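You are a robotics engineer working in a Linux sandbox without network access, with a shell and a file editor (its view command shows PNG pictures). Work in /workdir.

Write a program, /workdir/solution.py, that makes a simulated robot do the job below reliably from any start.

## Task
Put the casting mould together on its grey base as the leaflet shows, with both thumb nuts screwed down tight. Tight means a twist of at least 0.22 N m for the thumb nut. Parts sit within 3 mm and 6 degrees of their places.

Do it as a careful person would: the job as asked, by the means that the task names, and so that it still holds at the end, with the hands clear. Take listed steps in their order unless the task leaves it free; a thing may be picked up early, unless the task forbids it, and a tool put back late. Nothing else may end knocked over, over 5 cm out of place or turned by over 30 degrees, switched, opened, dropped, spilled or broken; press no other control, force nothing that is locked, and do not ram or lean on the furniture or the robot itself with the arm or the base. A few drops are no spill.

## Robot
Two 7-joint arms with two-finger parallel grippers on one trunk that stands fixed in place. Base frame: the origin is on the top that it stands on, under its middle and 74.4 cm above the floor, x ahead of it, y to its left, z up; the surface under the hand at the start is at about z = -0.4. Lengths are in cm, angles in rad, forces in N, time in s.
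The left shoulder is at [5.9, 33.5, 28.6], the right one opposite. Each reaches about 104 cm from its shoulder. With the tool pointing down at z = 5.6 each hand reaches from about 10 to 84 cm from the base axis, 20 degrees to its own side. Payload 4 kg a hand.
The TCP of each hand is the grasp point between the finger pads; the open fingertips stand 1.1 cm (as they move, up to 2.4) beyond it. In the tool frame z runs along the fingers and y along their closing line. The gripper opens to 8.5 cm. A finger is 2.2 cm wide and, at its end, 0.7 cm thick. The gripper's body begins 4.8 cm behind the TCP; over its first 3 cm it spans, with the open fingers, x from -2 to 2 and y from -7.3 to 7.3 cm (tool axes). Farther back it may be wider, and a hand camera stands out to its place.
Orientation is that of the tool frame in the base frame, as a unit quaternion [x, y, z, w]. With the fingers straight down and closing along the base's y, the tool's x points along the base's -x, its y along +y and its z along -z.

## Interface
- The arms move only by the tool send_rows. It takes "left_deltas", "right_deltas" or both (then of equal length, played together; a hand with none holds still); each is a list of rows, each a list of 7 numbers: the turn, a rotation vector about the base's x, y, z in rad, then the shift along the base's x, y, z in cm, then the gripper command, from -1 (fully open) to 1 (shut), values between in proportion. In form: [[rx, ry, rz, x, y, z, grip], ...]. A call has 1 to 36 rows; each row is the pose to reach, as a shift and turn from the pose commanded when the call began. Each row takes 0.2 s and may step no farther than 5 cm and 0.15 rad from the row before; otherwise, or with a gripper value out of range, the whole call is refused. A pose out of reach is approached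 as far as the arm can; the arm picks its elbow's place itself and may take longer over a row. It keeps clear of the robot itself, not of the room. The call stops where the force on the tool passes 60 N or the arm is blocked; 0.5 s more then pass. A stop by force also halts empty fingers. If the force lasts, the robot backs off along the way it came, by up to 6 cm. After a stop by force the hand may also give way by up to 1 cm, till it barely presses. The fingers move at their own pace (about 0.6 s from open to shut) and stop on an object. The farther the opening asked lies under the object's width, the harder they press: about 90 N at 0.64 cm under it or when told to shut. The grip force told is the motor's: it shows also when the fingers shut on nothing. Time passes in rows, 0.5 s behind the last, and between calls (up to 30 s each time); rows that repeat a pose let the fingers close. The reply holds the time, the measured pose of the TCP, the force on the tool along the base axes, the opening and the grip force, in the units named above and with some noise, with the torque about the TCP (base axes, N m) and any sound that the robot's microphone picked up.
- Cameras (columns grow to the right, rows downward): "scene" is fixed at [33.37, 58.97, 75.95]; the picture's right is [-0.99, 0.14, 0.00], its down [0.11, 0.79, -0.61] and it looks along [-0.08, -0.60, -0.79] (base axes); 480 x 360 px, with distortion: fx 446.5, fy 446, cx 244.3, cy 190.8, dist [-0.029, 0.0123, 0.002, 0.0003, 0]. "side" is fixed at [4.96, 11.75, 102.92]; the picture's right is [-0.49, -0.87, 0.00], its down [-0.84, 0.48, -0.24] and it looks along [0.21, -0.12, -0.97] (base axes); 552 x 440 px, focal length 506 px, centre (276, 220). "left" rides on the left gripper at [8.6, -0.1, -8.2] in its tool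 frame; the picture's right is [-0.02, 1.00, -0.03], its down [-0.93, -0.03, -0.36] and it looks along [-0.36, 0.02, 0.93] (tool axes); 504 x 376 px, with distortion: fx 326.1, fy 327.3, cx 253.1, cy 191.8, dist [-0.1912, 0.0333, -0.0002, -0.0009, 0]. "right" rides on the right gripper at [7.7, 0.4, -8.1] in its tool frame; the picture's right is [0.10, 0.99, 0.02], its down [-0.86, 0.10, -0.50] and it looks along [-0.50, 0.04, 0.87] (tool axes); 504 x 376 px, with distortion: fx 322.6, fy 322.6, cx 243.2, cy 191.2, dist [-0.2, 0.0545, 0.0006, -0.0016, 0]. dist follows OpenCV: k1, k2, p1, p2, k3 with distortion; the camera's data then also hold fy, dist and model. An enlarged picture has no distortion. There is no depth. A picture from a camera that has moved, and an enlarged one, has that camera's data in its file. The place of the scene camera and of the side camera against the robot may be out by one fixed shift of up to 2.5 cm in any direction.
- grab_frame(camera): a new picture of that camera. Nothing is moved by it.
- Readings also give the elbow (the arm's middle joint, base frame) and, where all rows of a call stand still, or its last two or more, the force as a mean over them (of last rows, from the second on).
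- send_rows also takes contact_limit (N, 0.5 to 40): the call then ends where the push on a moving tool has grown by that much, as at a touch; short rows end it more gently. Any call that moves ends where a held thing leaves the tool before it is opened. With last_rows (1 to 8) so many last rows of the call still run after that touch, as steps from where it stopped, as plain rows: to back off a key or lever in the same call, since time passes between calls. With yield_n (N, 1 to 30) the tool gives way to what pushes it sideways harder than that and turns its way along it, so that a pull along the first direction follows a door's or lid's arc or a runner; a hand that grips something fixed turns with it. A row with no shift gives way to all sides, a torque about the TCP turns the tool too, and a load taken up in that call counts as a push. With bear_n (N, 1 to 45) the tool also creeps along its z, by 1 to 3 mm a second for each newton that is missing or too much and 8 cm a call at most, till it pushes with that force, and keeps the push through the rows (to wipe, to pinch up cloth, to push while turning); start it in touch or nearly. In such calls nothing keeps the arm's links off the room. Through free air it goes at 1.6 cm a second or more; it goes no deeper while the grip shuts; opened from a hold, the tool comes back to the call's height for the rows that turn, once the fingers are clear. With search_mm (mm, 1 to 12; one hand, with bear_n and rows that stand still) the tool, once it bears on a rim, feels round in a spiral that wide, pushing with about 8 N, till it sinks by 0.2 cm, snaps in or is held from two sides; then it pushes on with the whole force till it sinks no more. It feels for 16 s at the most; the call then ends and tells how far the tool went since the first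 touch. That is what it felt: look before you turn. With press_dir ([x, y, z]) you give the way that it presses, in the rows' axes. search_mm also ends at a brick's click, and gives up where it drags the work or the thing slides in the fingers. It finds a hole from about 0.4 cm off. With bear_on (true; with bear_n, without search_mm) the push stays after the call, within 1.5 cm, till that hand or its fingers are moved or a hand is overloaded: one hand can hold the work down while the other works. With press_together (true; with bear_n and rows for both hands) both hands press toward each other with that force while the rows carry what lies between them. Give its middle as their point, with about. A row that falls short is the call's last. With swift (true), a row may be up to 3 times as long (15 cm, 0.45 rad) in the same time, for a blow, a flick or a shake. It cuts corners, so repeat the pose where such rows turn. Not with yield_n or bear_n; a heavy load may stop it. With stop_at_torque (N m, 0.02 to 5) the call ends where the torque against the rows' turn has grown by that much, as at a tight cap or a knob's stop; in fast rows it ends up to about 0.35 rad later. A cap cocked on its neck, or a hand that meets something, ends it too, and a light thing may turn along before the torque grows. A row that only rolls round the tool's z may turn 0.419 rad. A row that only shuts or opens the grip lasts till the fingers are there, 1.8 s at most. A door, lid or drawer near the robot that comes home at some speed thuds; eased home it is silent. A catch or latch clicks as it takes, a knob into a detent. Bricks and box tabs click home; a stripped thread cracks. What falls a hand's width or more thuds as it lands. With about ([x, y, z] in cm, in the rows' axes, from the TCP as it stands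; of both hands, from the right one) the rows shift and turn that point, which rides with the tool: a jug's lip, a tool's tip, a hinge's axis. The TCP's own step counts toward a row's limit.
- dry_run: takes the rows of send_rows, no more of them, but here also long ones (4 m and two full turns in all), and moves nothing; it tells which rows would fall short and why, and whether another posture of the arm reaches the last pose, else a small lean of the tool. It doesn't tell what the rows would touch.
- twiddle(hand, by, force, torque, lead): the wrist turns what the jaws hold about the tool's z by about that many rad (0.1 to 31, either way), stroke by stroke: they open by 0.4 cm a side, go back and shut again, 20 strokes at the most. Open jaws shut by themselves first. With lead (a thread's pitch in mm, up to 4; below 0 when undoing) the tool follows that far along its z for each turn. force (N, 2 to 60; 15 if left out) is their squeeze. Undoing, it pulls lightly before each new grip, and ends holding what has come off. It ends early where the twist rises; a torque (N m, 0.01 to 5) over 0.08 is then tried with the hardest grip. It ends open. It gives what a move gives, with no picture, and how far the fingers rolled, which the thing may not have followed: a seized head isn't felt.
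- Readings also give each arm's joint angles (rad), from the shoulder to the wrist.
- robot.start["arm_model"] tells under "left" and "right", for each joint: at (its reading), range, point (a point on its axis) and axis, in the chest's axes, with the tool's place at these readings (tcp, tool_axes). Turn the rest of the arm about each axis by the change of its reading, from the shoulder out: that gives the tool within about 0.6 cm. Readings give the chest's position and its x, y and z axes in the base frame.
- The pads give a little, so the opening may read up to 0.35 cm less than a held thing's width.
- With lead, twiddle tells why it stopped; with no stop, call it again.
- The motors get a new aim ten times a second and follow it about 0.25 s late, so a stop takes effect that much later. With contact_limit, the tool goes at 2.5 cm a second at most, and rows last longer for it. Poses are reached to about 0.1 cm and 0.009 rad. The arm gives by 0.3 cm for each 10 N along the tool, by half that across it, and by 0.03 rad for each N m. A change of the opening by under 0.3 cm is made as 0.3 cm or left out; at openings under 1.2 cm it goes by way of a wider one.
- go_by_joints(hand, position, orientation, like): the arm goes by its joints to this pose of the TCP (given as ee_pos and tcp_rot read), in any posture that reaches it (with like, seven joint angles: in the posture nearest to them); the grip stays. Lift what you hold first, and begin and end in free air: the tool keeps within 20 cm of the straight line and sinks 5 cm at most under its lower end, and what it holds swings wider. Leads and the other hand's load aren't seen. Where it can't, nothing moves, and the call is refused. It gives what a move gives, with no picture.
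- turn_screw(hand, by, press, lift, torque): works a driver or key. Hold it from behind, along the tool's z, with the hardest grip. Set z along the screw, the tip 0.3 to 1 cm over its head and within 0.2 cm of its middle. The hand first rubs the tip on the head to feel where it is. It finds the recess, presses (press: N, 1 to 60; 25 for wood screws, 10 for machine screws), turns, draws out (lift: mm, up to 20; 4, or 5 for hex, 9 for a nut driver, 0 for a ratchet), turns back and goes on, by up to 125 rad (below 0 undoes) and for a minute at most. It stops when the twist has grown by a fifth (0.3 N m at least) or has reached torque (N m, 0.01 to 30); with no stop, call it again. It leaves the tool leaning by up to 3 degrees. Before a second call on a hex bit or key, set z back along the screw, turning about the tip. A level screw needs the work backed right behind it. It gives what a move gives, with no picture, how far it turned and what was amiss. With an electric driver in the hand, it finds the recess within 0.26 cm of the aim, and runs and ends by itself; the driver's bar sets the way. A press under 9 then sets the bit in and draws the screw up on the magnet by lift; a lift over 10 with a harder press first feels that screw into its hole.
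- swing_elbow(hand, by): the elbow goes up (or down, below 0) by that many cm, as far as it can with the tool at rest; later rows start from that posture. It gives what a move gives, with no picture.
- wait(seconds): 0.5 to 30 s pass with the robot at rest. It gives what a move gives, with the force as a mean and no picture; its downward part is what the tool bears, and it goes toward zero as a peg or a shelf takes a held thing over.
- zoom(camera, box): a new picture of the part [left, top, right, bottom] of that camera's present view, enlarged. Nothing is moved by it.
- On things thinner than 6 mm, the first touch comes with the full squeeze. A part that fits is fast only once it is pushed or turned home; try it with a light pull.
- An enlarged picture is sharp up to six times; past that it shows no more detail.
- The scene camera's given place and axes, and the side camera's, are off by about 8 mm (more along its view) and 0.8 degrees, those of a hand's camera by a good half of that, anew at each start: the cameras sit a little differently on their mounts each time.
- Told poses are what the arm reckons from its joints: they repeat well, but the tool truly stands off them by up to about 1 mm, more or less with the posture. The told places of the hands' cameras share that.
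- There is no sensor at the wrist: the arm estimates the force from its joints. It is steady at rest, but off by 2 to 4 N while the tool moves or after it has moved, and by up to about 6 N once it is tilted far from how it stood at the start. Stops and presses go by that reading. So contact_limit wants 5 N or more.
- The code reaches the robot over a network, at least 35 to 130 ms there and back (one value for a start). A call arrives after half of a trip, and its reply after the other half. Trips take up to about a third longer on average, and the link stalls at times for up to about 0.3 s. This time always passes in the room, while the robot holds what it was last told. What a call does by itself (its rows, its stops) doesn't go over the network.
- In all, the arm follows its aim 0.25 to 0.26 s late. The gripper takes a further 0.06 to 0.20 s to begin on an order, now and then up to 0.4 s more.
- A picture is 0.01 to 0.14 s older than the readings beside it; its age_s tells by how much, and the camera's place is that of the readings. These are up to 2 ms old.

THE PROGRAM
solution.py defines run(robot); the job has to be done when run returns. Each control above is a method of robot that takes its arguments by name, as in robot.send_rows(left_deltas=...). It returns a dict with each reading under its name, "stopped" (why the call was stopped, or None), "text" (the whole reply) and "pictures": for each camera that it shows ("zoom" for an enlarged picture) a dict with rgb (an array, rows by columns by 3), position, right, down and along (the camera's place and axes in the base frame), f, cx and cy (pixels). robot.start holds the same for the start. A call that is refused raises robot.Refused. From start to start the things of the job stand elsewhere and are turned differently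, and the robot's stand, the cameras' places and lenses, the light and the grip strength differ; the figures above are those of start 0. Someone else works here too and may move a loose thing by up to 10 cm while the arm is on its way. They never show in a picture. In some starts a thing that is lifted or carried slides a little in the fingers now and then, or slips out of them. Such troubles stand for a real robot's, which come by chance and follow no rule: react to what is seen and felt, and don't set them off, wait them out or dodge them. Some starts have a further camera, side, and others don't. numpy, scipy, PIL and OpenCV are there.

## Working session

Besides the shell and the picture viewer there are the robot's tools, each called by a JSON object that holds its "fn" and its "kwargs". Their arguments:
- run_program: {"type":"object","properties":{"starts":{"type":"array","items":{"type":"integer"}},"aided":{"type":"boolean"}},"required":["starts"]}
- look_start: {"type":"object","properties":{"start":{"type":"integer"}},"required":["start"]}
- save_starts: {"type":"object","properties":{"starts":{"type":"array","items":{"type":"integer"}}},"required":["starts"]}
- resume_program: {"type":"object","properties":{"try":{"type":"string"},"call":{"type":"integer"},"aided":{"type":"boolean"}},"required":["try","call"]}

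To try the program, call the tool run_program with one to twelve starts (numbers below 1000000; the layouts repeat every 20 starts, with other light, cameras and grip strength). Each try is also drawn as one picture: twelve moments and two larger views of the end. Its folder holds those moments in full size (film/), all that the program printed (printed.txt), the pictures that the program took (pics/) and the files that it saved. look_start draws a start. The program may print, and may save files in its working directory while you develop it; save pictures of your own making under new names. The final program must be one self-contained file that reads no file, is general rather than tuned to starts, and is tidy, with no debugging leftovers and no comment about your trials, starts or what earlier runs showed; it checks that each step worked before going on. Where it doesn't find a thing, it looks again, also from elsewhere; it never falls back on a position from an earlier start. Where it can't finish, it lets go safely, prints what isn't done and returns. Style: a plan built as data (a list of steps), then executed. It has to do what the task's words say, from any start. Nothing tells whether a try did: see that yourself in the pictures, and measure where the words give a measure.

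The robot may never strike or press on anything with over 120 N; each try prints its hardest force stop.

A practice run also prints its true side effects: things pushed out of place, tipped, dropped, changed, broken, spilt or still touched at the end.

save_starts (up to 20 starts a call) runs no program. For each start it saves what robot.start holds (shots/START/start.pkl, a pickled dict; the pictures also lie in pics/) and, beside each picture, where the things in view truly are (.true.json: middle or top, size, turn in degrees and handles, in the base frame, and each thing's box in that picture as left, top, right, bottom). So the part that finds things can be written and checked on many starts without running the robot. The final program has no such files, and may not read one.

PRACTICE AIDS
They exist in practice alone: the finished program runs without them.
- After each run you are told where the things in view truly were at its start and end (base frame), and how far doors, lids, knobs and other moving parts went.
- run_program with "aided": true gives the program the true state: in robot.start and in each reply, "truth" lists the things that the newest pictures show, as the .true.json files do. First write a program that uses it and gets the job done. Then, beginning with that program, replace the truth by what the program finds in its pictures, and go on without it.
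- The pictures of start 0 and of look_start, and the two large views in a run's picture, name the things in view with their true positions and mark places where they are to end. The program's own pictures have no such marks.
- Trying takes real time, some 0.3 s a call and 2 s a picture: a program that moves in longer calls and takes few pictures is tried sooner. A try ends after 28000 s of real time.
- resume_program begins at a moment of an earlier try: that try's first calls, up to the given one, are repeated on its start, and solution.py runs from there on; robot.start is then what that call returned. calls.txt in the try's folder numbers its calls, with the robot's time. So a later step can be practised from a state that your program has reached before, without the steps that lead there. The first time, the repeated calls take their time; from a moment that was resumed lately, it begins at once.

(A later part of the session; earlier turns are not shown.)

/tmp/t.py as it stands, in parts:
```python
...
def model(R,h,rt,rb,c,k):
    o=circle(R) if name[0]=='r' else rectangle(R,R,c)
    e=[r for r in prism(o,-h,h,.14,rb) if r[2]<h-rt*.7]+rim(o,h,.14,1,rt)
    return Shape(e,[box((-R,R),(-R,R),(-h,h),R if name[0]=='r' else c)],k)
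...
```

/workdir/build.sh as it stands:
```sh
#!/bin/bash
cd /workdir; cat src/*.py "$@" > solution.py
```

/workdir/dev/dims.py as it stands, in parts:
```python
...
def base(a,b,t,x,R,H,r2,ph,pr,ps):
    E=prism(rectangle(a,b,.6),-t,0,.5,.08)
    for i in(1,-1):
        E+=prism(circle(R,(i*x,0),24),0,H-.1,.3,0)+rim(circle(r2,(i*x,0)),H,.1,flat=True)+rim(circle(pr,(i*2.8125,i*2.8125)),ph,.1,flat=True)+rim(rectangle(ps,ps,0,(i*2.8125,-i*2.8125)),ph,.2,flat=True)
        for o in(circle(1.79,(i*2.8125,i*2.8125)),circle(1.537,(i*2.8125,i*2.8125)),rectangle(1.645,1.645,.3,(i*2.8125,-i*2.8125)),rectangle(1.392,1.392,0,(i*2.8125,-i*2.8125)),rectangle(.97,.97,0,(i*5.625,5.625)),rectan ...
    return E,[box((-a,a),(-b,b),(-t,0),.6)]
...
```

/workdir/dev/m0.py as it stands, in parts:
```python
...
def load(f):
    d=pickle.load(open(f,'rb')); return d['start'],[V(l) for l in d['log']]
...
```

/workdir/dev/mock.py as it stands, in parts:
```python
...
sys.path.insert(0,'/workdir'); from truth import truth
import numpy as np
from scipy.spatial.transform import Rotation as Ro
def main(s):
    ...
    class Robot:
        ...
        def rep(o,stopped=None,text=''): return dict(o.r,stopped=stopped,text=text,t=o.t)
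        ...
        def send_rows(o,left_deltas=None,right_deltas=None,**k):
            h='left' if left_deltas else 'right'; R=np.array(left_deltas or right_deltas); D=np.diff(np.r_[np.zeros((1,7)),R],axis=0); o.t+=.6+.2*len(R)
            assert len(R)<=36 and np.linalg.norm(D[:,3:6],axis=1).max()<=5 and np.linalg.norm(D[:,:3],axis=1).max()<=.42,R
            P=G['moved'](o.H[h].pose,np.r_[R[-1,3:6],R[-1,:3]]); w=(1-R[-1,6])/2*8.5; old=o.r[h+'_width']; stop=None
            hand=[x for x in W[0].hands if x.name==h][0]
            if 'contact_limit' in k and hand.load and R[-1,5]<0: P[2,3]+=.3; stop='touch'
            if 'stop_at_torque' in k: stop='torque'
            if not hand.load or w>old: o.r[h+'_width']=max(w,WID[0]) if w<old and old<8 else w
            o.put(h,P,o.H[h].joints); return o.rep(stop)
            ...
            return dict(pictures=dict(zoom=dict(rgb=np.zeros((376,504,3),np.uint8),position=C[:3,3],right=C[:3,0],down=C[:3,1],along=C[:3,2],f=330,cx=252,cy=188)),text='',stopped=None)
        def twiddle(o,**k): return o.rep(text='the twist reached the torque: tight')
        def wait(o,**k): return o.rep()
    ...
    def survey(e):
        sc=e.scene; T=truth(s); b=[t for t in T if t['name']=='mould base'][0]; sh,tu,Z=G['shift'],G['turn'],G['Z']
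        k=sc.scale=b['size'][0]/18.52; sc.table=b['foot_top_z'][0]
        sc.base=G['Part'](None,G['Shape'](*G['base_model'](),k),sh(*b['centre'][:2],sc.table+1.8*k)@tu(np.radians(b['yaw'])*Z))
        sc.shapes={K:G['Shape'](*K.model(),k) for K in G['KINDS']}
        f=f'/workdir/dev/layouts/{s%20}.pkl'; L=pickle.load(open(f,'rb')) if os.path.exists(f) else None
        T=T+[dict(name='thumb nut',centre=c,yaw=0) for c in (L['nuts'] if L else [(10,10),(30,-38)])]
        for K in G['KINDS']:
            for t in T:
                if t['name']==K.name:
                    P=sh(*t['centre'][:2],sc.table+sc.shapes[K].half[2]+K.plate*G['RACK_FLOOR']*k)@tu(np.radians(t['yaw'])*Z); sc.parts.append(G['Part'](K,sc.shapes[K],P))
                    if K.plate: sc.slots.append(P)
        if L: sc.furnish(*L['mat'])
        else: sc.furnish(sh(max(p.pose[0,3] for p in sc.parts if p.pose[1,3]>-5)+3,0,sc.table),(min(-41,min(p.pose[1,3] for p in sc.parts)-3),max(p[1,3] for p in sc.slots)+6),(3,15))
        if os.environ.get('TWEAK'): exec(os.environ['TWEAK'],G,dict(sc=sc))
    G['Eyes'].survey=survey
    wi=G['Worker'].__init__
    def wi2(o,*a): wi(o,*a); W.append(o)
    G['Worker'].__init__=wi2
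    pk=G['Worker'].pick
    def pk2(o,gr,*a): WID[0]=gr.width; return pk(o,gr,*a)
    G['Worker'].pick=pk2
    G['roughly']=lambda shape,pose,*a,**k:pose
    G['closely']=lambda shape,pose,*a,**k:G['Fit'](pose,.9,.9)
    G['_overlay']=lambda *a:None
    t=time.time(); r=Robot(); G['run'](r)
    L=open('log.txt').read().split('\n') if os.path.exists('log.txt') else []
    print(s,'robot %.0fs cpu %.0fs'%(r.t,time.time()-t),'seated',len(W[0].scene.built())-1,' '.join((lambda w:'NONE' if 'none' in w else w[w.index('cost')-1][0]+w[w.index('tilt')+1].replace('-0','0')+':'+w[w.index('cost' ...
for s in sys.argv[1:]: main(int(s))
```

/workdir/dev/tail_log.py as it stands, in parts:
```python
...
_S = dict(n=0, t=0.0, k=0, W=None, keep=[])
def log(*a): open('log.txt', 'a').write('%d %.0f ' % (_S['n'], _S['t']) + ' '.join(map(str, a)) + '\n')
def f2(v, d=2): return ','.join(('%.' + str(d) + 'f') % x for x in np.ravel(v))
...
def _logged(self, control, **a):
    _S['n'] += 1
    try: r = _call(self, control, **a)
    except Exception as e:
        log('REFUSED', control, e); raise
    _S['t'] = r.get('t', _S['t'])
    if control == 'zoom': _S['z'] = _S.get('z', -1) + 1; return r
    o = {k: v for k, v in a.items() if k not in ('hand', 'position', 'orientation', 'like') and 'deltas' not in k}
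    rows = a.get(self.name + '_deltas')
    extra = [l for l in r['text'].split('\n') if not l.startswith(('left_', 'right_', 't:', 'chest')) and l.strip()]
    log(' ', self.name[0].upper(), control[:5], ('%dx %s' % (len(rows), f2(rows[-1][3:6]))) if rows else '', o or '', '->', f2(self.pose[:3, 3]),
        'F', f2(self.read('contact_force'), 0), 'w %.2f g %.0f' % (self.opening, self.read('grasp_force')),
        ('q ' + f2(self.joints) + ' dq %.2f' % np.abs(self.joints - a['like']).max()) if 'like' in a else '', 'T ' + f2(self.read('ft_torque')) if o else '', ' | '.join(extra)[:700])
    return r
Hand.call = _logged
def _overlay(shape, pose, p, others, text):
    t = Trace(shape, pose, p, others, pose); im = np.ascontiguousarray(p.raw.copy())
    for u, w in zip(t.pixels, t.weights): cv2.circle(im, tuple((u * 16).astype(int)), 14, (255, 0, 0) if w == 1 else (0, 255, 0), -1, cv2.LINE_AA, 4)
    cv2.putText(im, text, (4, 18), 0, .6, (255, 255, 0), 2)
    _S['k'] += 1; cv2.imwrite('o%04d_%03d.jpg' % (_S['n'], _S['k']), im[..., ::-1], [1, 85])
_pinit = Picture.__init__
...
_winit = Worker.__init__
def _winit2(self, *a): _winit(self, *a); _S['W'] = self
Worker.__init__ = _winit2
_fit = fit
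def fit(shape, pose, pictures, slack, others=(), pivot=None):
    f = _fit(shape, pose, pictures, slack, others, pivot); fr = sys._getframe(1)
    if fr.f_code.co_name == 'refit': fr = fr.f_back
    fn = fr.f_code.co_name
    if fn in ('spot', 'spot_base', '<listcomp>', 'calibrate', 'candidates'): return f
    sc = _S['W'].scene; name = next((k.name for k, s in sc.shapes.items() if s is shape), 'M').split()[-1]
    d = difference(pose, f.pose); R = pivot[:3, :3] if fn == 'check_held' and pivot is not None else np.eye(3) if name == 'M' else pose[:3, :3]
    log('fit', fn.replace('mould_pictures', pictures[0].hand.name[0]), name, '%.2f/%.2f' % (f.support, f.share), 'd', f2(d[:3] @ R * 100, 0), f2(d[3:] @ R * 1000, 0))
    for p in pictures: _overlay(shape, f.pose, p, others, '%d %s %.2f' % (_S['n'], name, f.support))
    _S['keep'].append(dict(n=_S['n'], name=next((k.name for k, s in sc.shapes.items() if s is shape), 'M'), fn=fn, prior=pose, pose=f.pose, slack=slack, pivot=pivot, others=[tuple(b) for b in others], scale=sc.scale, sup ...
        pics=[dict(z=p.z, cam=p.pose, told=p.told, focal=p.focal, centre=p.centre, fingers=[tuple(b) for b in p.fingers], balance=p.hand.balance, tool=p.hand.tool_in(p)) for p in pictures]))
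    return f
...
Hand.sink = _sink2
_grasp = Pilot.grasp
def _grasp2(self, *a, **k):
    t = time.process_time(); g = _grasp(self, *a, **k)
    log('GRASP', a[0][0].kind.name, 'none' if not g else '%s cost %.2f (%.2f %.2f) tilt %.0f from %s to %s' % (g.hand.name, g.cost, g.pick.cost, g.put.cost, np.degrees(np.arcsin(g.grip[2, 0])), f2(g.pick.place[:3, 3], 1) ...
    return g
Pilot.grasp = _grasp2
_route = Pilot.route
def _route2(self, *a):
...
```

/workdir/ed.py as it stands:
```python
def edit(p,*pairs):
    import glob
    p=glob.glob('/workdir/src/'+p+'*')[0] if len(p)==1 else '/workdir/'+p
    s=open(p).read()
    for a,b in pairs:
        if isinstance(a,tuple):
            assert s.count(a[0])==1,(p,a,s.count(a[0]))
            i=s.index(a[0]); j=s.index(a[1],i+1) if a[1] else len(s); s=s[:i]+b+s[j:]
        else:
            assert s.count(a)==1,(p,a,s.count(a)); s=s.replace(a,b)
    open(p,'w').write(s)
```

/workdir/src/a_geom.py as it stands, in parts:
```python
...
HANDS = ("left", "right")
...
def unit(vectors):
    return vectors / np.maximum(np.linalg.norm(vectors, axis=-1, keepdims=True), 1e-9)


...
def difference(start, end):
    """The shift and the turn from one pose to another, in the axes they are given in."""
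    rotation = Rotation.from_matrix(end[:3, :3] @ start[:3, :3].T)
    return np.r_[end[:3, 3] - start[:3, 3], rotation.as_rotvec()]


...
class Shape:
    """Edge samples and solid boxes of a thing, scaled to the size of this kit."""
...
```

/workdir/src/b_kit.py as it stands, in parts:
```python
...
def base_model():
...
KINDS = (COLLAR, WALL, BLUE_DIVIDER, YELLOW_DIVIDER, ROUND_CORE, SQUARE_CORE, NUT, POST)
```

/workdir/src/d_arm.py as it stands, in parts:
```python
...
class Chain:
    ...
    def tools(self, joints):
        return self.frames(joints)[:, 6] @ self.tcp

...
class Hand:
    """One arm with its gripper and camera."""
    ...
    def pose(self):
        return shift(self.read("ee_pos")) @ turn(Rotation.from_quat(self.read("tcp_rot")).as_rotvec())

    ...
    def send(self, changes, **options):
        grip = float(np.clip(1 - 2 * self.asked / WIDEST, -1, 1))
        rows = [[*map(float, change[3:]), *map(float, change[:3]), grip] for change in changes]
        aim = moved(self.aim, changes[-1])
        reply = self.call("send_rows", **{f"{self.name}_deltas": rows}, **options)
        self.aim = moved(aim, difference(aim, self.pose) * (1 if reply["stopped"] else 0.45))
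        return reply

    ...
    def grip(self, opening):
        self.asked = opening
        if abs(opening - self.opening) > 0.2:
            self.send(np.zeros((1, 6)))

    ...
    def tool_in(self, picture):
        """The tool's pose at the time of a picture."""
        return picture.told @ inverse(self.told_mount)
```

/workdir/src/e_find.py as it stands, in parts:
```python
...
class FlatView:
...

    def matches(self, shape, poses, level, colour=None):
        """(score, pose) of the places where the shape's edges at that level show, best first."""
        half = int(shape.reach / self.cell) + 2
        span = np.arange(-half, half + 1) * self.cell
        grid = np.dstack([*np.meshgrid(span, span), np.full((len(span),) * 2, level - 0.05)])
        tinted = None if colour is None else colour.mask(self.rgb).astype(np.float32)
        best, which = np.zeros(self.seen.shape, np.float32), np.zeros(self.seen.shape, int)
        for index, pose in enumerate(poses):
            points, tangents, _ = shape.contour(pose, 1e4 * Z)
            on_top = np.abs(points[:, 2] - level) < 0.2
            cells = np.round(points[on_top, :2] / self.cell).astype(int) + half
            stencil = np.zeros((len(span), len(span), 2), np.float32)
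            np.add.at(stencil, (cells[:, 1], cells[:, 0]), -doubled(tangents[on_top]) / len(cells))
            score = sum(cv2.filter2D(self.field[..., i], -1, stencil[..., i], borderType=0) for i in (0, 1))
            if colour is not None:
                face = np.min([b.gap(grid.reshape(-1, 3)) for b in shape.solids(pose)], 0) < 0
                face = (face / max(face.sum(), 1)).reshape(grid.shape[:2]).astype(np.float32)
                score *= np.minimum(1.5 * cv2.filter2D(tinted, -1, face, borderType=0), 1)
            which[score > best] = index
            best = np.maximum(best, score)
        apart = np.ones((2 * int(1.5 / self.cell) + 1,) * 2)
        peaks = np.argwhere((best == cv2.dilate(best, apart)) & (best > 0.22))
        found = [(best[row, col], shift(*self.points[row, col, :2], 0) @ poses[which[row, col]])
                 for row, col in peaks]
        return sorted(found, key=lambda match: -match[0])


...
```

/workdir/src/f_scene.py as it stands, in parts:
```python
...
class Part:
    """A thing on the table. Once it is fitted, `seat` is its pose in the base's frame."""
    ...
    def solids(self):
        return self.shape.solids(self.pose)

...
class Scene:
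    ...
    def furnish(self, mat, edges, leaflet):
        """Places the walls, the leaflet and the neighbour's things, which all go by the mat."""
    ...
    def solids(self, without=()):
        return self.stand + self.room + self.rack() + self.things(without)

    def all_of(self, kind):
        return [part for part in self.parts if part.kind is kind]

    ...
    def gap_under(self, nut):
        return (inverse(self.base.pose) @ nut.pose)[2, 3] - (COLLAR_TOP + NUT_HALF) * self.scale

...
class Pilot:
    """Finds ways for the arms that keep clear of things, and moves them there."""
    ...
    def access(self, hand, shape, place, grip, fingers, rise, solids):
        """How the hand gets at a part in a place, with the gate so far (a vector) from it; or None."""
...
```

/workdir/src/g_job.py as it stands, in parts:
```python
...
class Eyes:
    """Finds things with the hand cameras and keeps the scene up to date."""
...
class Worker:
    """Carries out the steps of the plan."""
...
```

```bash
cd /workdir && cat > /tmp/e.py <<'EOF'
from ed import edit
edit('e', ("level, colour=None):", "level, colour=None, least=0.22):"), ("(best > 0.22)", "(best > least)"))
edit('dev/tail_log.py',
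 ("if fn in ('spot', 'spot_base', '<listcomp>', 'calibrate', 'candidates')", "if fn in ('spot', 'spot_base', '<listcomp>', 'calibrate', 'tumble')"),
 (("def _grasp2(self", "_route = Pilot.route"), '''def _gs(g): return 'none' if not g else '%s cost %.2f (%.2f) tilt %.0f w %.1f from %s' % (g.hand.name, g.cost, g.access.cost, np.degrees(np.arccos(np.clip(-g.grip[2, 2], -1, 1))), g.width, f2(g.access.place[:3, 3], 1))
def _wrap(cls, name, text):
    old = getattr(cls, name)
    def new(self, *a, **k):
        t = time.process_time(); r = old(self, *a, **k); log(text(self, r, *a), 'cpu %.1f' % (time.process_time() - t)); return r
    setattr(cls, name, new)
def _ps(P): return 'none' if P is None else f2(P[:3, 3]) + ' up ' + f2(P[2, :3])
_wrap(Pilot, 'grasp', lambda s, g, parts, *a: 'GRASP %s %s' % (parts[0].kind.name, _gs(g)))
_wrap(Pilot, 'salvage', lambda s, g, parts, *a: 'SALVAGE %s %s' % (parts[0].kind.name, _gs(g)))
_wrap(Pilot, 'put', lambda s, r, *a: 'PUT ' + ('%.2f %s' % (r.cost, f2(r.place[:3, 3], 1)) if r else 'none'))
_wrap(Pilot, 'meeting', lambda s, r, *a: 'MEET ' + ('%.2f %s' % (r.cost, _gs(r.take)) if r else 'none'))
_wrap(Eyes, 'leads', lambda s, r, part, pic, place: 'LEADS %s at %s: %d %s' % (part.kind.name, f2(place[:2], 0), len(r), _ps(r[0]) if r else ''))
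_wrap(Eyes, 'confirm', lambda s, r, *a: 'CONFIRM %s %s' % (_ps(r), ' '.join('%.2f/%.2f/%.0f' % f[1:] for f, *_ in _S['tb'][-2:] if len(_[1]) > 1)))
_wrap(Eyes, 'check_nut', lambda s, r, *a: 'NUTGAP %.3f' % r)
_tumble = Eyes.tumble; _S['tb'] = []
def _tumble2(self, part, pose, pictures):
    f = _tumble(self, part, pose, pictures); _S['tb'] = _S['tb'][-3:] + [(f, part, pictures)]; return f
Eyes.tumble = _tumble2
def _pd(p): return dict(z=p.z, cam=p.pose, told=p.told, focal=p.focal, centre=p.centre, fingers=[tuple(b) for b in p.fingers], balance=p.hand.balance, tool=p.hand.tool_in(p))
_confirm = Eyes.confirm
def _confirm2(self, part, leads):
    r = _confirm(self, part, leads); f, _, pictures = max(_S['tb'][-2:], key=lambda t: t[0].evidence)
    for p in pictures: _overlay(part.shape, f.pose, p, self.scene.solids([part]), '%d confirm %.2f %s' % (_S['n'], f.support, r is not None), 'c')
    pickle.dump(dict(state=_state(), part=self.scene.parts.index(part), leads=leads, pics=[_pd(p) for p in pictures], result=r), open('confirm_%d.pkl' % _S['n'], 'wb'))
    return r
Eyes.confirm = _confirm2
_leads = Eyes.leads
def _leads2(self, part, pic, place):
    pickle.dump(dict(state=_state(), part=self.scene.parts.index(part), place=place, pic=_pd(pic)), open('leads_%d.pkl' % _S['n'], 'wb'))
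    return _leads(self, part, pic, place)
Eyes.leads = _leads2
def _state():
    w = _S['W']; sc = w.scene
    return dict(hands=[dict(correction=h.correction, balance=h.balance, hold=h.hold, width=h.width, asked=h.asked, load=h.load and sc.parts.index(h.load) + 1) for h in w.hands], readings={k: v for k, v in w.hands[0].readings.items() if k.startswith(HANDS)},
        table=sc.table, scale=sc.scale, base=sc.base.pose, lost=sc.base.astray, mat=_S.get('mat'), slots=list(sc.slots), parts=[(p.kind.name, p.pose, p.seat, p.astray) for p in sc.parts])
def _restore(w, S):
    sc = w.scene; sc.table, sc.scale, sc.slots = S['table'], S['scale'], S['slots']; sc.furnish(*S['mat'])
    sc.base = Part(None, Shape(*base_model(), sc.scale), S['base'], None, S['lost']); sc.shapes = {kind: Shape(*kind.model(), sc.scale) for kind in KINDS}; K = {k.name: k for k in KINDS}
    sc.parts = [Part(K[n], sc.shapes[K[n]], *rest) for n, *rest in S['parts']]
    for h, d in zip(w.hands, S['hands']):
        h.__dict__.update(d); h.load = sc.parts[d['load'] - 1] if d['load'] else None; h.readings.update(S['readings']); h.aim = h.pose
_stock = Worker.take_stock
def _stock2(self, kind):
    pickle.dump(_state(), open('snap_%d.pkl' % _S['n'], 'wb')); _stock(self, kind)
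Worker.take_stock = _stock2
'''), ("_grasp = Pilot.grasp\n", ""),
 ("def _overlay(shape, pose, p, others, text):", "def _overlay(shape, pose, p, others, text, pre='o'):"), ("cv2.imwrite('o%04d_%03d.jpg'", "cv2.imwrite(pre + '%04d_%03d.jpg'"),
 (("def _winit2(self", "Worker.__init__ = _winit2"), '''RESUME = None
def _winit2(self, robot):
    _S['W'] = self
    if RESUME:
        class R: start = pickle.load(open('/workdir/runs/%s/start.pkl' % RESUME[0], 'rb'))
        _winit(self, R); _restore(self, pickle.load(open('/workdir/runs/%s/snap_%d.pkl' % RESUME, 'rb'))); _S['n'] = RESUME[1]; self.eyes.survey = lambda: None
        for h in self.hands: h.robot = robot
    else: R = robot; _winit(self, robot)
    pickle.dump(dict(R.start), open('start.pkl', 'wb'))
'''))
edit('dev/mock.py', ("            if 'stop_at_torque' in k: stop='torque'\n", ""),
 ("        def twiddle(o,**k): return o.rep(text='the twist reached the torque: tight')", """        def twiddle(o,hand,by,torque,**k):
            o.r[hand+'_width']=4.1; o.t+=by*4
            for n in W[0].scene.all_of(G['NUT']):
                if n.seat is not None and G['distance'](n.pose,o.H[hand].pose)<4: n.pose=G['raised'](n.pose,-min(by*.019,W[0].scene.gap_under(n)))
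            return o.rep('the twist at the wrist rose to the torque asked for' if torque>.1 else None)"""),
 ("pk=G['Worker'].pick", "pk=G['Worker'].take"), ("G['Worker'].pick=pk2", "G['Worker'].take=pk2"),
 ("        if os.environ.get('TWEAK')", "        import numpy as np\n        if os.environ.get('TWEAK')"), ("        import numpy as np\n", ""),
 ("for l in L if 'GRASP' in l)", "for l in L if 'GRASP' in l or 'SALV' in l or 'MEET' in l)"),
 ("'NONE' if 'none' in w else w[", "w[2][0]+'NONE' if 'none' in w else w[2][0].strip('G')+w["))
open('/workdir/dev/tail_drop.py','w').write('''

# fault injection: let go of a share of the carried parts on the way
DROP = dict(p=0.45, most=2); _swing = Hand.swing; _dropped = {}
def _swing2(self, goal, joints):
    if 'rng' not in _S: _S['rng'] = np.random.default_rng(int(abs(self.told_mount[0, 3]) * 1e6) + DROP.get('seed', 0))
    rng, part = _S['rng'], self.load
    if part and self.pose[2, 2] < -0.6 and _dropped.get(part.kind.name, 0) < DROP['most'] and rng.random() < DROP.get(part.kind.name, DROP['p']):
        _dropped[part.kind.name] = _dropped.get(part.kind.name, 0) + 1
        t = rng.choice([0.03, rng.random(), 0.97], p=[.2, .7, .1]); q = self.joints + t * (joints - self.joints); P = self.chain.tools(q[None])[0]; _swing(self, P, q)
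        v = difference(P, goal); v = np.r_[unit(v[:3]) * min(np.linalg.norm(v[:3]) / 4, rng.uniform(0.3, 3)), 0, 0, 0]
        log('DROP', part.kind.name, f2(part.pose[:3, 3], 1)); self.load = None; self.asked = self.width + 0.4
        self.send(np.outer([.5, 1.5, 2.5, 3.5], v)); self.grip(0); self.load = part; self.send(np.zeros((1, 6)))
    _swing(self, goal, joints)
Hand.swing = _swing2
''')
EOF
PYTHONPATH=. python3 /tmp/e.py && ./build.sh dev/tail_log.py && (python3 dev/mock.py 0 1 2 & python3 dev/mock.py 3 12; wait)
```

```text
EXC                                                          ~^^^^^^^^^^^
TypeError: 'NoneType' object is not subscriptable

3 robot 7s cpu 0s seated 0 r0:0.5
EXC                                                          ~^^^^^^^^^^^
TypeError: 'NoneType' object is not subscriptable

0 robot 8s cpu 0s seated 0 r0:1.1
EXC                                                          ~^^^^^^^^^^^
TypeError: 'NoneType' object is not subscriptable

1 robot 7s cpu 0s seated 0 r0:0.7
EXC                                                          ~^^^^^^^^^^^
TypeError: 'NoneType' object is not subscriptable

2 robot 10s cpu 1s seated 0 r0:0.9
EXC                                                          ~^^^^^^^^^^^
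TypeError: 'NoneType' object is not subscriptable

12 robot 15s cpu 1s seated 0 l15:2.3
```

```bash
cd /workdir && tail -12 /tmp/mock0/log.txt | cut -c1-220
```

```text
  File "/workdir/dev/mock.py", line 59, in pk2
    def pk2(o,gr,*a): WID[0]=gr.width; return pk(o,gr,*a)
                                              ~~^^^^^^^^^
  File "solution.py", line 1862, in take
    hand.sink(goal, 0.3, grasp.access.way)
    ~~~~~~~~~^^^^^^^^^^^^^^^^^^^^^^^^^^^^^
  File "solution.py", line 2084, in _sink2
    r = _sink(self, goal, *a, **k); log('SINK', f2(difference(goal, self.pose)[:3] * 100, 0), 'stop' if r['stopped'] else '', 'F', f2(self.read('contact_force'), 0)); return r
                                                                                                        ~^^^^^^^^^^^
TypeError: 'NoneType' object is not subscriptable

6 8 END cpu 1
```

```bash
cd /workdir && cat > /tmp/e.py <<'EOF'
from ed import edit
edit('dev/tail_log.py', ("'stop' if r['stopped'] else ''", "'stop' if _S['stopped'] else ''"), ("    _S['t'] = r.get('t', _S['t'])\n", "    _S['t'] = r.get('t', _S['t']); _S['stopped'] = r['stopped']\n"), ("log('REFUSED', control, e)", "log('RAISED', control, f2(self.pose[:3, 3]), 'w %.2f' % self.opening)"))
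EOF
PYTHONPATH=. python3 /tmp/e.py && ./build.sh dev/tail_log.py && (python3 dev/mock.py 0 1 2 & python3 dev/mock.py 3 12; wait)
```

```text
The mould is put together, with both thumb nuts tight.
0 robot 1033s cpu 21s seated 17 r0:1.1 r15:2.3 r0:0.9 r0:1.2 r0:1.1 l0:1.1 r15:2.0 r30:2.5 r0:1.2 r0:1.3 r0:1.7 r0:1.8 l0:0.8 l0:1.0 l0:2.1 r0:0.1 r0:0.8
The mould is put together, with both thumb nuts tight.
3 robot 1106s cpu 26s seated 17 r0:0.5 r0:0.6 r0:0.8 l0:1.7 l0:0.6 r0:0.5 r0:0.7 l15:1.5 r15:1.9 r15:2.2 l0:2.3 l30:3.5 l0:1.4 l0:2.0 r0:2.1 l0:0.7 r0:2.2
The mould is put together, with both thumb nuts tight.
1 robot 1109s cpu 31s seated 17 r0:0.7 r15:2.3 r0:0.7 r15:1.9 r0:0.9 r0:0.9 r0:1.6 l30:3.0 r15:1.4 r15:1.9 r15:2.3 l30:4.1 l0:2.3 l0:1.5 l0:2.3 l0:0.1 r0:1.8
The mould is put together, with both thumb nuts tight.
12 robot 1196s cpu 40s seated 17 l15:2.3 l15:2.4 r0:0.6 r0:0.6 r0:0.7 r0:0.8 l15:1.6 r15:2.1 r0:0.7 r0:1.0 r30:3.0 GNONE l45:6.0 r15:3.7 r15:1.4 r15:1.7 l0:2.5 r0:0.2 GNONE r15:1.5 r0:0.1
The mould is put together, with both thumb nuts tight.
2 robot 1085s cpu 26s seated 17 r0:0.9 l0:0.9 r0:0.8 l0:1.6 l0:0.9 r0:0.9 r15:1.2 r15:1.5 r0:0.7 r0:0.8 r0:1.5 r0:1.7 l0:0.8 l0:1.4 l0:2.1 r0:0.2 GNONE l30:2.2 l0:0.1
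```

```bash
cd /workdir && ls && wc -l src/*.py dev/*.py && cat build.sh
```

```text
build.sh
dev
ed.py
lay.py
lib0.py
mont.py
pics
runs
shots
solution.py
src
start0
summ.py
summ.txt
truth.py
v
   232 src/a_geom.py
   144 src/b_kit.py
   166 src/c_vision.py
   262 src/d_arm.py
   194 src/e_find.py
   452 src/f_scene.py
   575 src/g_job.py
    56 dev/dims.py
    32 dev/env.py
    67 dev/m0.py
    67 dev/mock.py
     9 dev/pfit.py
    29 dev/plan_test.py
    22 dev/t.py
    19 dev/t2.py
    10 dev/t3.py
    20 dev/t4.py
    20 dev/t_.py
    15 dev/tail_drop.py
    57 dev/tail_gather.py
   131 dev/tail_log.py
    18 dev/tail_res0.py
    11 dev/tail_x.py
  2608 total
#!/bin/bash
cd /workdir; cat src/*.py "$@" > solution.py
```

```bash
cd /workdir && cat src/a_geom.py src/b_kit.py
```

```text
"""Puts the casting mould together on its base, in the order of the leaflet.

The hand cameras are calibrated on the marks printed on the base. Each part is found
by fitting its edge model to pictures, is measured again in the fingers right over its
seat, is lowered by feel, and is looked at once more after it is let go.
Lengths are in cm, angles in rad, forces in N; a pose is a 4 x 4 matrix.
"""
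import itertools
from collections import namedtuple
from dataclasses import dataclass

import cv2
import numpy as np
from scipy.fft import irfft2, rfft2
from scipy.optimize import least_squares
from scipy.spatial.transform import Rotation

HANDS = ("left", "right")
X, Y, Z = np.eye(3)
PI = np.pi


# ---------------------------------------------------------------- poses

def shift(*offset):
    pose = np.eye(4)
    pose[:3, 3] = np.ravel(offset)
    return pose


def turn(vector):
    pose = np.eye(4)
    pose[:3, :3] = cv2.Rodrigues(np.array(vector, float))[0]
    return pose


def inverse(pose):
    return np.linalg.inv(pose)


def apply(pose, points):
    return points @ pose[:3, :3].T + pose[:3, 3]


def unit(vectors):
    return vectors / np.maximum(np.linalg.norm(vectors, axis=-1, keepdims=True), 1e-9)


def make_pose(position, axes):
    pose = shift(position)
    pose[:3, :3] = Rotation.from_matrix(np.transpose(axes)).as_matrix()
    return pose


def pointing(position, target):
    """A pose whose z points at the target."""
    along = unit(np.subtract(target, position, dtype=float))
    right = unit(np.cross(along, (1, 0.13, 0.07)))
    return make_pose(position, [right, np.cross(along, right), along])


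def difference(start, end):
    """The shift and the turn from one pose to another, in the axes they are given in."""
    rotation = Rotation.from_matrix(end[:3, :3] @ start[:3, :3].T)
    return np.r_[end[:3, 3] - start[:3, 3], rotation.as_rotvec()]


def moved(pose, change):
    """The pose after a change as difference() gives it."""
    result = turn(change[3:]) @ pose
    result[:3, 3] = pose[:3, 3] + change[:3]
    return result


def raised(pose, height):
    return shift(0, 0, height) @ pose


def scaled(pose, scale):
    return shift(pose[:3, 3] * (scale - 1)) @ pose


def distance(one, other):
    return np.linalg.norm(one[:3, 3] - other[:3, 3])


def angle(one, other):
    return np.linalg.norm(difference(one, other)[3:])


def yaw_of(pose):
    return np.arctan2(pose[1, 0], pose[0, 0])


# ---------------------------------------------------------------- solids

class Box(namedtuple("Box", "pose half corner")):
    """A box whose edges along its z are rounded by `corner`."""

    def at(self, pose):
        return Box(pose @ self.pose, self.half, self.corner)

    def gap(self, points):
        """Signed distance of points from the surface."""
        out = np.abs((points - self.pose[:3, 3]) @ self.pose[:3, :3]) - self.half
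        flat = out[:, :2] + self.corner
        side = np.hypot(*np.maximum(flat, 0).T) + np.minimum(flat.max(1), 0) - self.corner
        return (np.hypot(np.maximum(side, 0), np.maximum(out[:, 2], 0))
                + np.minimum(np.maximum(side, out[:, 2]), 0))

    def hides(self, points, eye, grow):
        """Which points the box, grown by so much, hides from the eye."""
        start = (points - self.pose[:3, 3]) @ self.pose[:3, :3]
        ray = (eye - points) @ self.pose[:3, :3] + 1e-12
        half = self.half + grow
        near, far = (-half - start) / ray, (half - start) / ray
        enter = np.maximum(np.minimum(near, far).max(1), 0)
        leave = np.minimum(np.maximum(near, far).min(1), 1)
        if not self.corner:
            return enter < leave
        start, ray = start[:, :2], ray[:, :2]
        deepest = start + np.clip(-(start * ray).sum(1) / (ray * ray).sum(1), enter, leave)[:, None] * ray
        out = np.maximum(np.abs(deepest) - self.half[:2] + self.corner, 0)
        return (enter < leave) & (np.hypot(*out.T) < self.corner + grow)


def box(xs, ys, zs, corner=0.0):
    ends = np.array([xs, ys, zs], float)
    return Box(shift(ends.mean(1)), np.abs(ends[:, 1] - ends[:, 0]) / 2, corner)


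def column(x, y, radius, zs):
    return box((x - radius, x + radius), (y - radius, y + radius), zs, radius)


# ---------------------------------------------------------------- edge models
# An edge sample is a row of: point, tangent, the two faces' normals, the edge's radius.

def rectangle(half_x, half_y, corner=0.0, middle=(0, 0)):
    """An outline, counter-clockwise."""
    points = []
    for quarter, signs in enumerate(((1, 1), (-1, 1), (-1, -1), (1, -1))):
        for a in (quarter + np.linspace(0, 1, 7 if corner else 1)) * PI / 2:
            points.append(np.multiply(signs, (half_x - corner, half_y - corner))
                          + corner * np.array([np.cos(a), np.sin(a)]))
    return np.array(points) + middle


def circle(radius, middle=(0, 0), count=48):
    a = np.arange(count) * 2 * PI / count
    return radius * np.c_[np.cos(a), np.sin(a)] + middle


def sides(outline):
    """The start, length, direction and outward normal of each side of an outline."""
    starts = np.c_[outline, np.zeros(len(outline))]
    spans = np.roll(starts, -1, 0) - starts
    return list(zip(starts, np.linalg.norm(spans, axis=1), unit(spans), np.cross(unit(spans), Z)))


def rim(outline, z, step, facing=1, radius=0.0, flat=False):
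    """Samples round a level outline; a flat one is seen from every side, like print."""
    rows, owed = [], 0.5
    for start, length, along, outward in sides(outline):
        owed += length / step
        count, owed = int(owed), owed % 1
        for i in range(count):
            point = start + along * length * (i + 1) / (count + 1) + z * Z
            rows.append(np.r_[point, along, facing * Z, -facing * Z if flat else outward, radius])
    return rows


def prism(outline, bottom, top, step, radius):
    """Samples of all edges of an outline drawn out along z."""
    rows = rim(outline, top, step, 1, radius) + rim(outline, bottom, step, -1, radius)
    faces = sides(outline)
    for (*_, before), (start, _, _, after) in zip(faces[-1:] + faces, faces):
        rounded = radius if np.cross(before, after)[2] > 0.9 else 0.0
        for z in np.linspace(bottom, top, max(int((top - bottom) / step), 4) + 3)[1:-1]:
            rows.append(np.r_[start + z * Z, Z, before, after, rounded])
    return rows


def stood_up(rows):
    """Samples of a plate drawn in the x-y plane, stood upright."""
    rows = np.array(rows)
    vectors = rows[:, :12].reshape(-1, 3) @ turn(PI / 2 * X)[:3, :3].T
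    return list(np.c_[vectors.reshape(-1, 12), rows[:, 12]])


def mirrored(right_half):
    right_half = np.array(right_half, float)
    return np.r_[right_half, right_half[::-1] * (-1, 1)]


class Shape:
    """Edge samples and solid boxes of a thing, scaled to the size of this kit."""

    def __init__(self, edges, boxes, scale=1.0):
        edges = np.array(edges)
        self.points, self.radii = edges[:, :3] * scale, edges[:, 12:] * scale
        self.tangents, self.first, self.second = edges[:, 3:6], edges[:, 6:9], edges[:, 9:12]
        self.boxes = [Box(scaled(b.pose, scale), b.half * scale, b.corner * scale) for b in boxes]
        self.half = np.abs(self.points).max(0)
        self.reach = np.linalg.norm(self.points, axis=1).max()

    def edges(self, pose):
        turned = [vectors @ pose[:3, :3].T for vectors in (self.tangents, self.first, self.second)]
        return np.hstack([apply(pose, self.points), *turned, self.radii])

    def solids(self, pose):
        return [b.at(pose) for b in self.boxes]

    def contour(self, pose, eye):
        """The points, tangents and weights of the edges that show from the eye."""
        eye = apply(inverse(pose), eye)
        view = unit(eye - self.points)
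        first, second = (self.first * view).sum(1) > 0, (self.second * view).sum(1) > 0
        outline = first != second
        keep = outline | (first & ((self.first * self.second).sum(1) < 0.5))
        outline, view, tangents = outline[keep], view[keep], self.tangents[keep]
        points, outward = self.points[keep], (self.first + self.second)[keep]
        shown = np.linalg.norm(np.cross(tangents, view), axis=1) > 0.2
        for b in self.boxes:
            shown &= ~b.hides(points, eye, -0.015)
        across = unit(np.cross(tangents, view))
        across *= np.sign((across * outward).sum(1))[:, None]
        bulge = np.where(outline[:, None], across, unit(outward))
        points = points + self.radii[keep] * (bulge - outward)
        return (apply(pose, points[shown]), tangents[shown] @ pose[:3, :3].T,
                np.where(outline, 1.0, 0.25)[shown])


# ---------------------------------------------------------------- the kit
# Proportions of the parts. The kit's size is one factor on them, measured at each start.
# A part's origin is its middle; the base's is the middle of its top, with x along the studs.

BASE_THICKNESS, STUD_X, STUD_TOP, PEG_TOP = 1.8, 7.568, 5.525, 0.79
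CORE_AT, POST_AT, WALL_TOP, COLLAR_TOP = 2.45, 4.9, 4.0, 4.8
RACK_FLOOR, RACK_TOP = 0.64, 1.36
CORE_HALF, NUT_RADIUS, NUT_HALF, NUT_TRAVEL, PITCH = 0.9, 1.21, 0.64, 0.55, 0.1
BOTH = (1, -1)


def base_model():
    edges = prism(rectangle(9.25, 6.84, 0.5), -BASE_THICKNESS, 0, 0.7, 0.07)
    marks = [rectangle(4.512, 0.191), rectangle(0.191, 4.512)]
    boxes = [box((-9.25, 9.25), (-6.84, 6.84), (-BASE_THICKNESS, 0), 0.5)]
    for i in BOTH:
        ring, square, stud = (i * CORE_AT, i * CORE_AT), (i * CORE_AT, -i * CORE_AT), (i * STUD_X, 0)
        marks += [circle(1.559, ring), circle(1.339, ring),
                  rectangle(1.433, 1.433, 0.26, square), rectangle(1.2125, 1.2125, 0, square)]
        marks += [rectangle(0.845, 0.845, 0, (i * POST_AT, j * POST_AT)) for j in BOTH]
        edges += prism(circle(0.3, stud, 24), 0, STUD_TOP - 0.08, 0.3, 0.0)
        boxes += [column(*stud, 0.3, (0, STUD_TOP)), column(*ring, 0.4, (0, PEG_TOP)),
                  column(*square, 0.4, (0, PEG_TOP))]
    return edges + [row for mark in marks for row in rim(mark, 0, 0.35, flat=True)], boxes


def round_core_model():
    edges = [row for row in prism(circle(1.6), -CORE_HALF, CORE_HALF, 0.12, 0.02) if row[2] < 0.65]
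    edges += rim(circle(1.6), CORE_HALF, 0.12, 1, 0.3) + rim(circle(0.45), -CORE_HALF, 0.07, flat=True)
    return edges, [column(0, 0, 1.6, (-CORE_HALF, CORE_HALF))]


def square_core_model():
    edges = prism(rectangle(1.45, 1.45, 0.32), -CORE_HALF, CORE_HALF, 0.14, 0.08)
    edges += rim(rectangle(0.45, 0.45), -CORE_HALF, 0.07, flat=True)
    return edges, [box((-1.45, 1.45), (-1.45, 1.45), (-CORE_HALF, CORE_HALF), 0.32)]


def post_model():
    face = np.array([(0.8, -0.25), (0.4, -0.25), (0.4, 0.25), (0.8, 0.25), (0.8, 0.8)])
    outline = np.vstack([face @ turn(i * PI / 2 * Z)[:2, :2].T for i in range(4)])
    ribs = [box((0.25 * i, 0.8 * i), (0.25 * j, 0.8 * j), (-2.5, 2.5)) for i in BOTH for j in BOTH]
    edges = prism(outline, -2.5, 2.5, 0.3, 0.035)
    edges += rim(outline, 2.5, 0.17, 1, 0.035) + rim(outline, -2.5, 0.17, -1, 0.035)
    return edges, ribs + [box((-0.4, 0.4), (-0.4, 0.4), (-2.5, 2.5))]


def plate_model(right_half, blocks):
    boxes = [box((i * x0, i * x1), (-0.2, 0.2), zs) for x0, x1, *zs in blocks
             for i in (BOTH if x0 > 0 else (1,))]
    return stood_up(prism(mirrored(right_half), -0.2, 0.2, 0.18, 0.035)), boxes


def wall_model():
    return plate_model([(4.45, -2), (4.45, 2), (0.25, 2), (0.25, 1.05)],
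                       [(-4.45, 4.45, -2, 1.05), (0.25, 4.45, -2, 2)])


def blue_divider_model():
    return plate_model([(4.65, -2), (4.65, 1.11), (5.63, 1.11), (5.63, 2), (0.26, 2), (0.26, -0.04)],
                       [(-4.65, 4.65, -2, -0.04), (0.26, 4.65, -2, 2), (0.26, 5.63, 1.11, 2)])


def yellow_divider_model():
    return plate_model([(0.26, 0.04), (0.26, -2), (4.65, -2), (4.65, 1.11), (5.63, 1.11), (5.63, 2)],
                       [(-4.65, 4.65, 0.04, 2), (0.26, 4.65, -2, 2), (-5.63, 5.63, 1.11, 2)])


def collar_model():
    edges = prism(rectangle(8.68, 5.865, 0.66), -0.4, 0.4, 0.35, 0.04)
    edges += prism(rectangle(4.585, 4.585)[::-1], -0.4, 0.4, 0.35, 0.04)
    boxes = []
    for i in BOTH:
        edges += rim(circle(0.38, (i * STUD_X, 0)), 0.4, 0.12, flat=True)
        boxes += [box((4.585 * i, 8.68 * i), (-5.865, 5.865), (-0.4, 0.4)),
                  box((-8, 8), (4.585 * i, 5.865 * i), (-0.4, 0.4))]
    return edges, boxes


def nut_model():
    head, boss = (-0.16, NUT_HALF), (-NUT_HALF, 0)
    edges = prism(circle(NUT_RADIUS), *head, 0.1, 0.08) + prism(circle(0.7), *boss, 0.1, 0.0)
    edges += [row for i in BOTH for row in rim(circle(0.35), i * NUT_HALF, 0.06, flat=True)]
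    return edges, [column(0, 0, NUT_RADIUS, head), column(0, 0, 0.7, boss)]


@dataclass(frozen=True)
class Colour:
    """Ranges of hue (degrees), saturation and brightness, with the base's grey at 90."""
    hue: tuple = (0, 360)
    saturation: tuple = (0, 1)
    brightness: float = 0

    def mask(self, rgb):
        hue, saturation, value = cv2.split(cv2.cvtColor(rgb, cv2.COLOR_RGB2HSV))
        return (((hue - self.hue[0]) % 360 <= self.hue[1] - self.hue[0]) & (value > self.brightness)
                & (saturation >= self.saturation[0]) & (saturation <= self.saturation[1]))


Pinch = namedtuple("Pinch", "pose width")


def pinches(points, width, count=1, attitude=np.eye(4)):
    """Places to grip a part, with the fingers pointing down it and closing in `count` directions."""
    return [Pinch(attitude @ shift(point) @ turn(2 * PI * i / count * Z) @ turn(PI * Y), width)
            for point in points for i in range(count)]


@dataclass(frozen=True, eq=False)
class Kind:
    """A sort of part."""
    name: str
    model: object
    colour: Colour
    turns: int          # in how many turns about its z it looks the same; 0 for all
    pinches: list
    entry: float        # how far it slides into its seat
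    plate: bool = False
    reversible: bool = False


FLIP = turn(PI * X)
# A plate that has fallen may also be taken across its edges, by its foot or by an end.
FALLEN_PLATE = (pinches([(2.9, 0, 0), (-2.9, 0, 0), (1.5, 0, 0), (-1.5, 0, 0)], 4.0, 2, turn(PI / 2 * X))
                + pinches([(2, 0, 1.2)], 0.4, 2, FLIP) + pinches([(0, 0, 3.7)], 0.4, 2, turn(PI / 2 * Y)))
MAT = Colour((165, 260), (0.08, 1))
ROUND_CORE = Kind("round core", round_core_model, Colour((315, 358), (0.22, 0.6)), 0,
                  pinches([(0, 0, 0.25)], 3.2), PEG_TOP)
SQUARE_CORE = Kind("square core", square_core_model, Colour((85, 165), (0.12, 0.6)), 4,
                   pinches([(0, 0, 0.25)], 2.9), PEG_TOP)
POST = Kind("corner post", post_model, Colour(saturation=(0, 0.35), brightness=70), 4,
            pinches([(0, 0, 1.5)], 1.6), 1.0, reversible=True)
WALL = Kind("mould wall", wall_model, Colour(saturation=(0, 0.17), brightness=135), 2,
            pinches([(0, 0, 1.2), (2, 0, 1.2), (-2, 0, 1.2)], 0.4), WALL_TOP, plate=True)
BLUE_DIVIDER = Kind("blue divider", blue_divider_model, Colour((200, 240), (0.34, 1)), 2,
                    pinches([(0, 0, 1.2), (2, 0, 1.2), (-2, 0, 1.2)], 0.4), WALL_TOP, plate=True)
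YELLOW_DIVIDER = Kind("yellow divider", yellow_divider_model, Colour((34, 62), (0.38, 1), 120), 2,
                      pinches([(2, 0, 1.2)], 0.4, 2), WALL_TOP, plate=True)
COLLAR = Kind("pouring collar", collar_model, Colour((8, 35), (0.42, 1)), 2,
              pinches([(0, 5.225, 0)], 1.28, 2), STUD_TOP - WALL_TOP, reversible=True)
NUT = Kind("thumb nut", nut_model, Colour((28, 62), (0.4, 1)), 0,
           pinches([(0, 0, 0.45)], 2 * NUT_RADIUS), STUD_TOP - COLLAR_TOP - NUT_TRAVEL)
KINDS = (COLLAR, WALL, BLUE_DIVIDER, YELLOW_DIVIDER, ROUND_CORE, SQUARE_CORE, NUT, POST)
```

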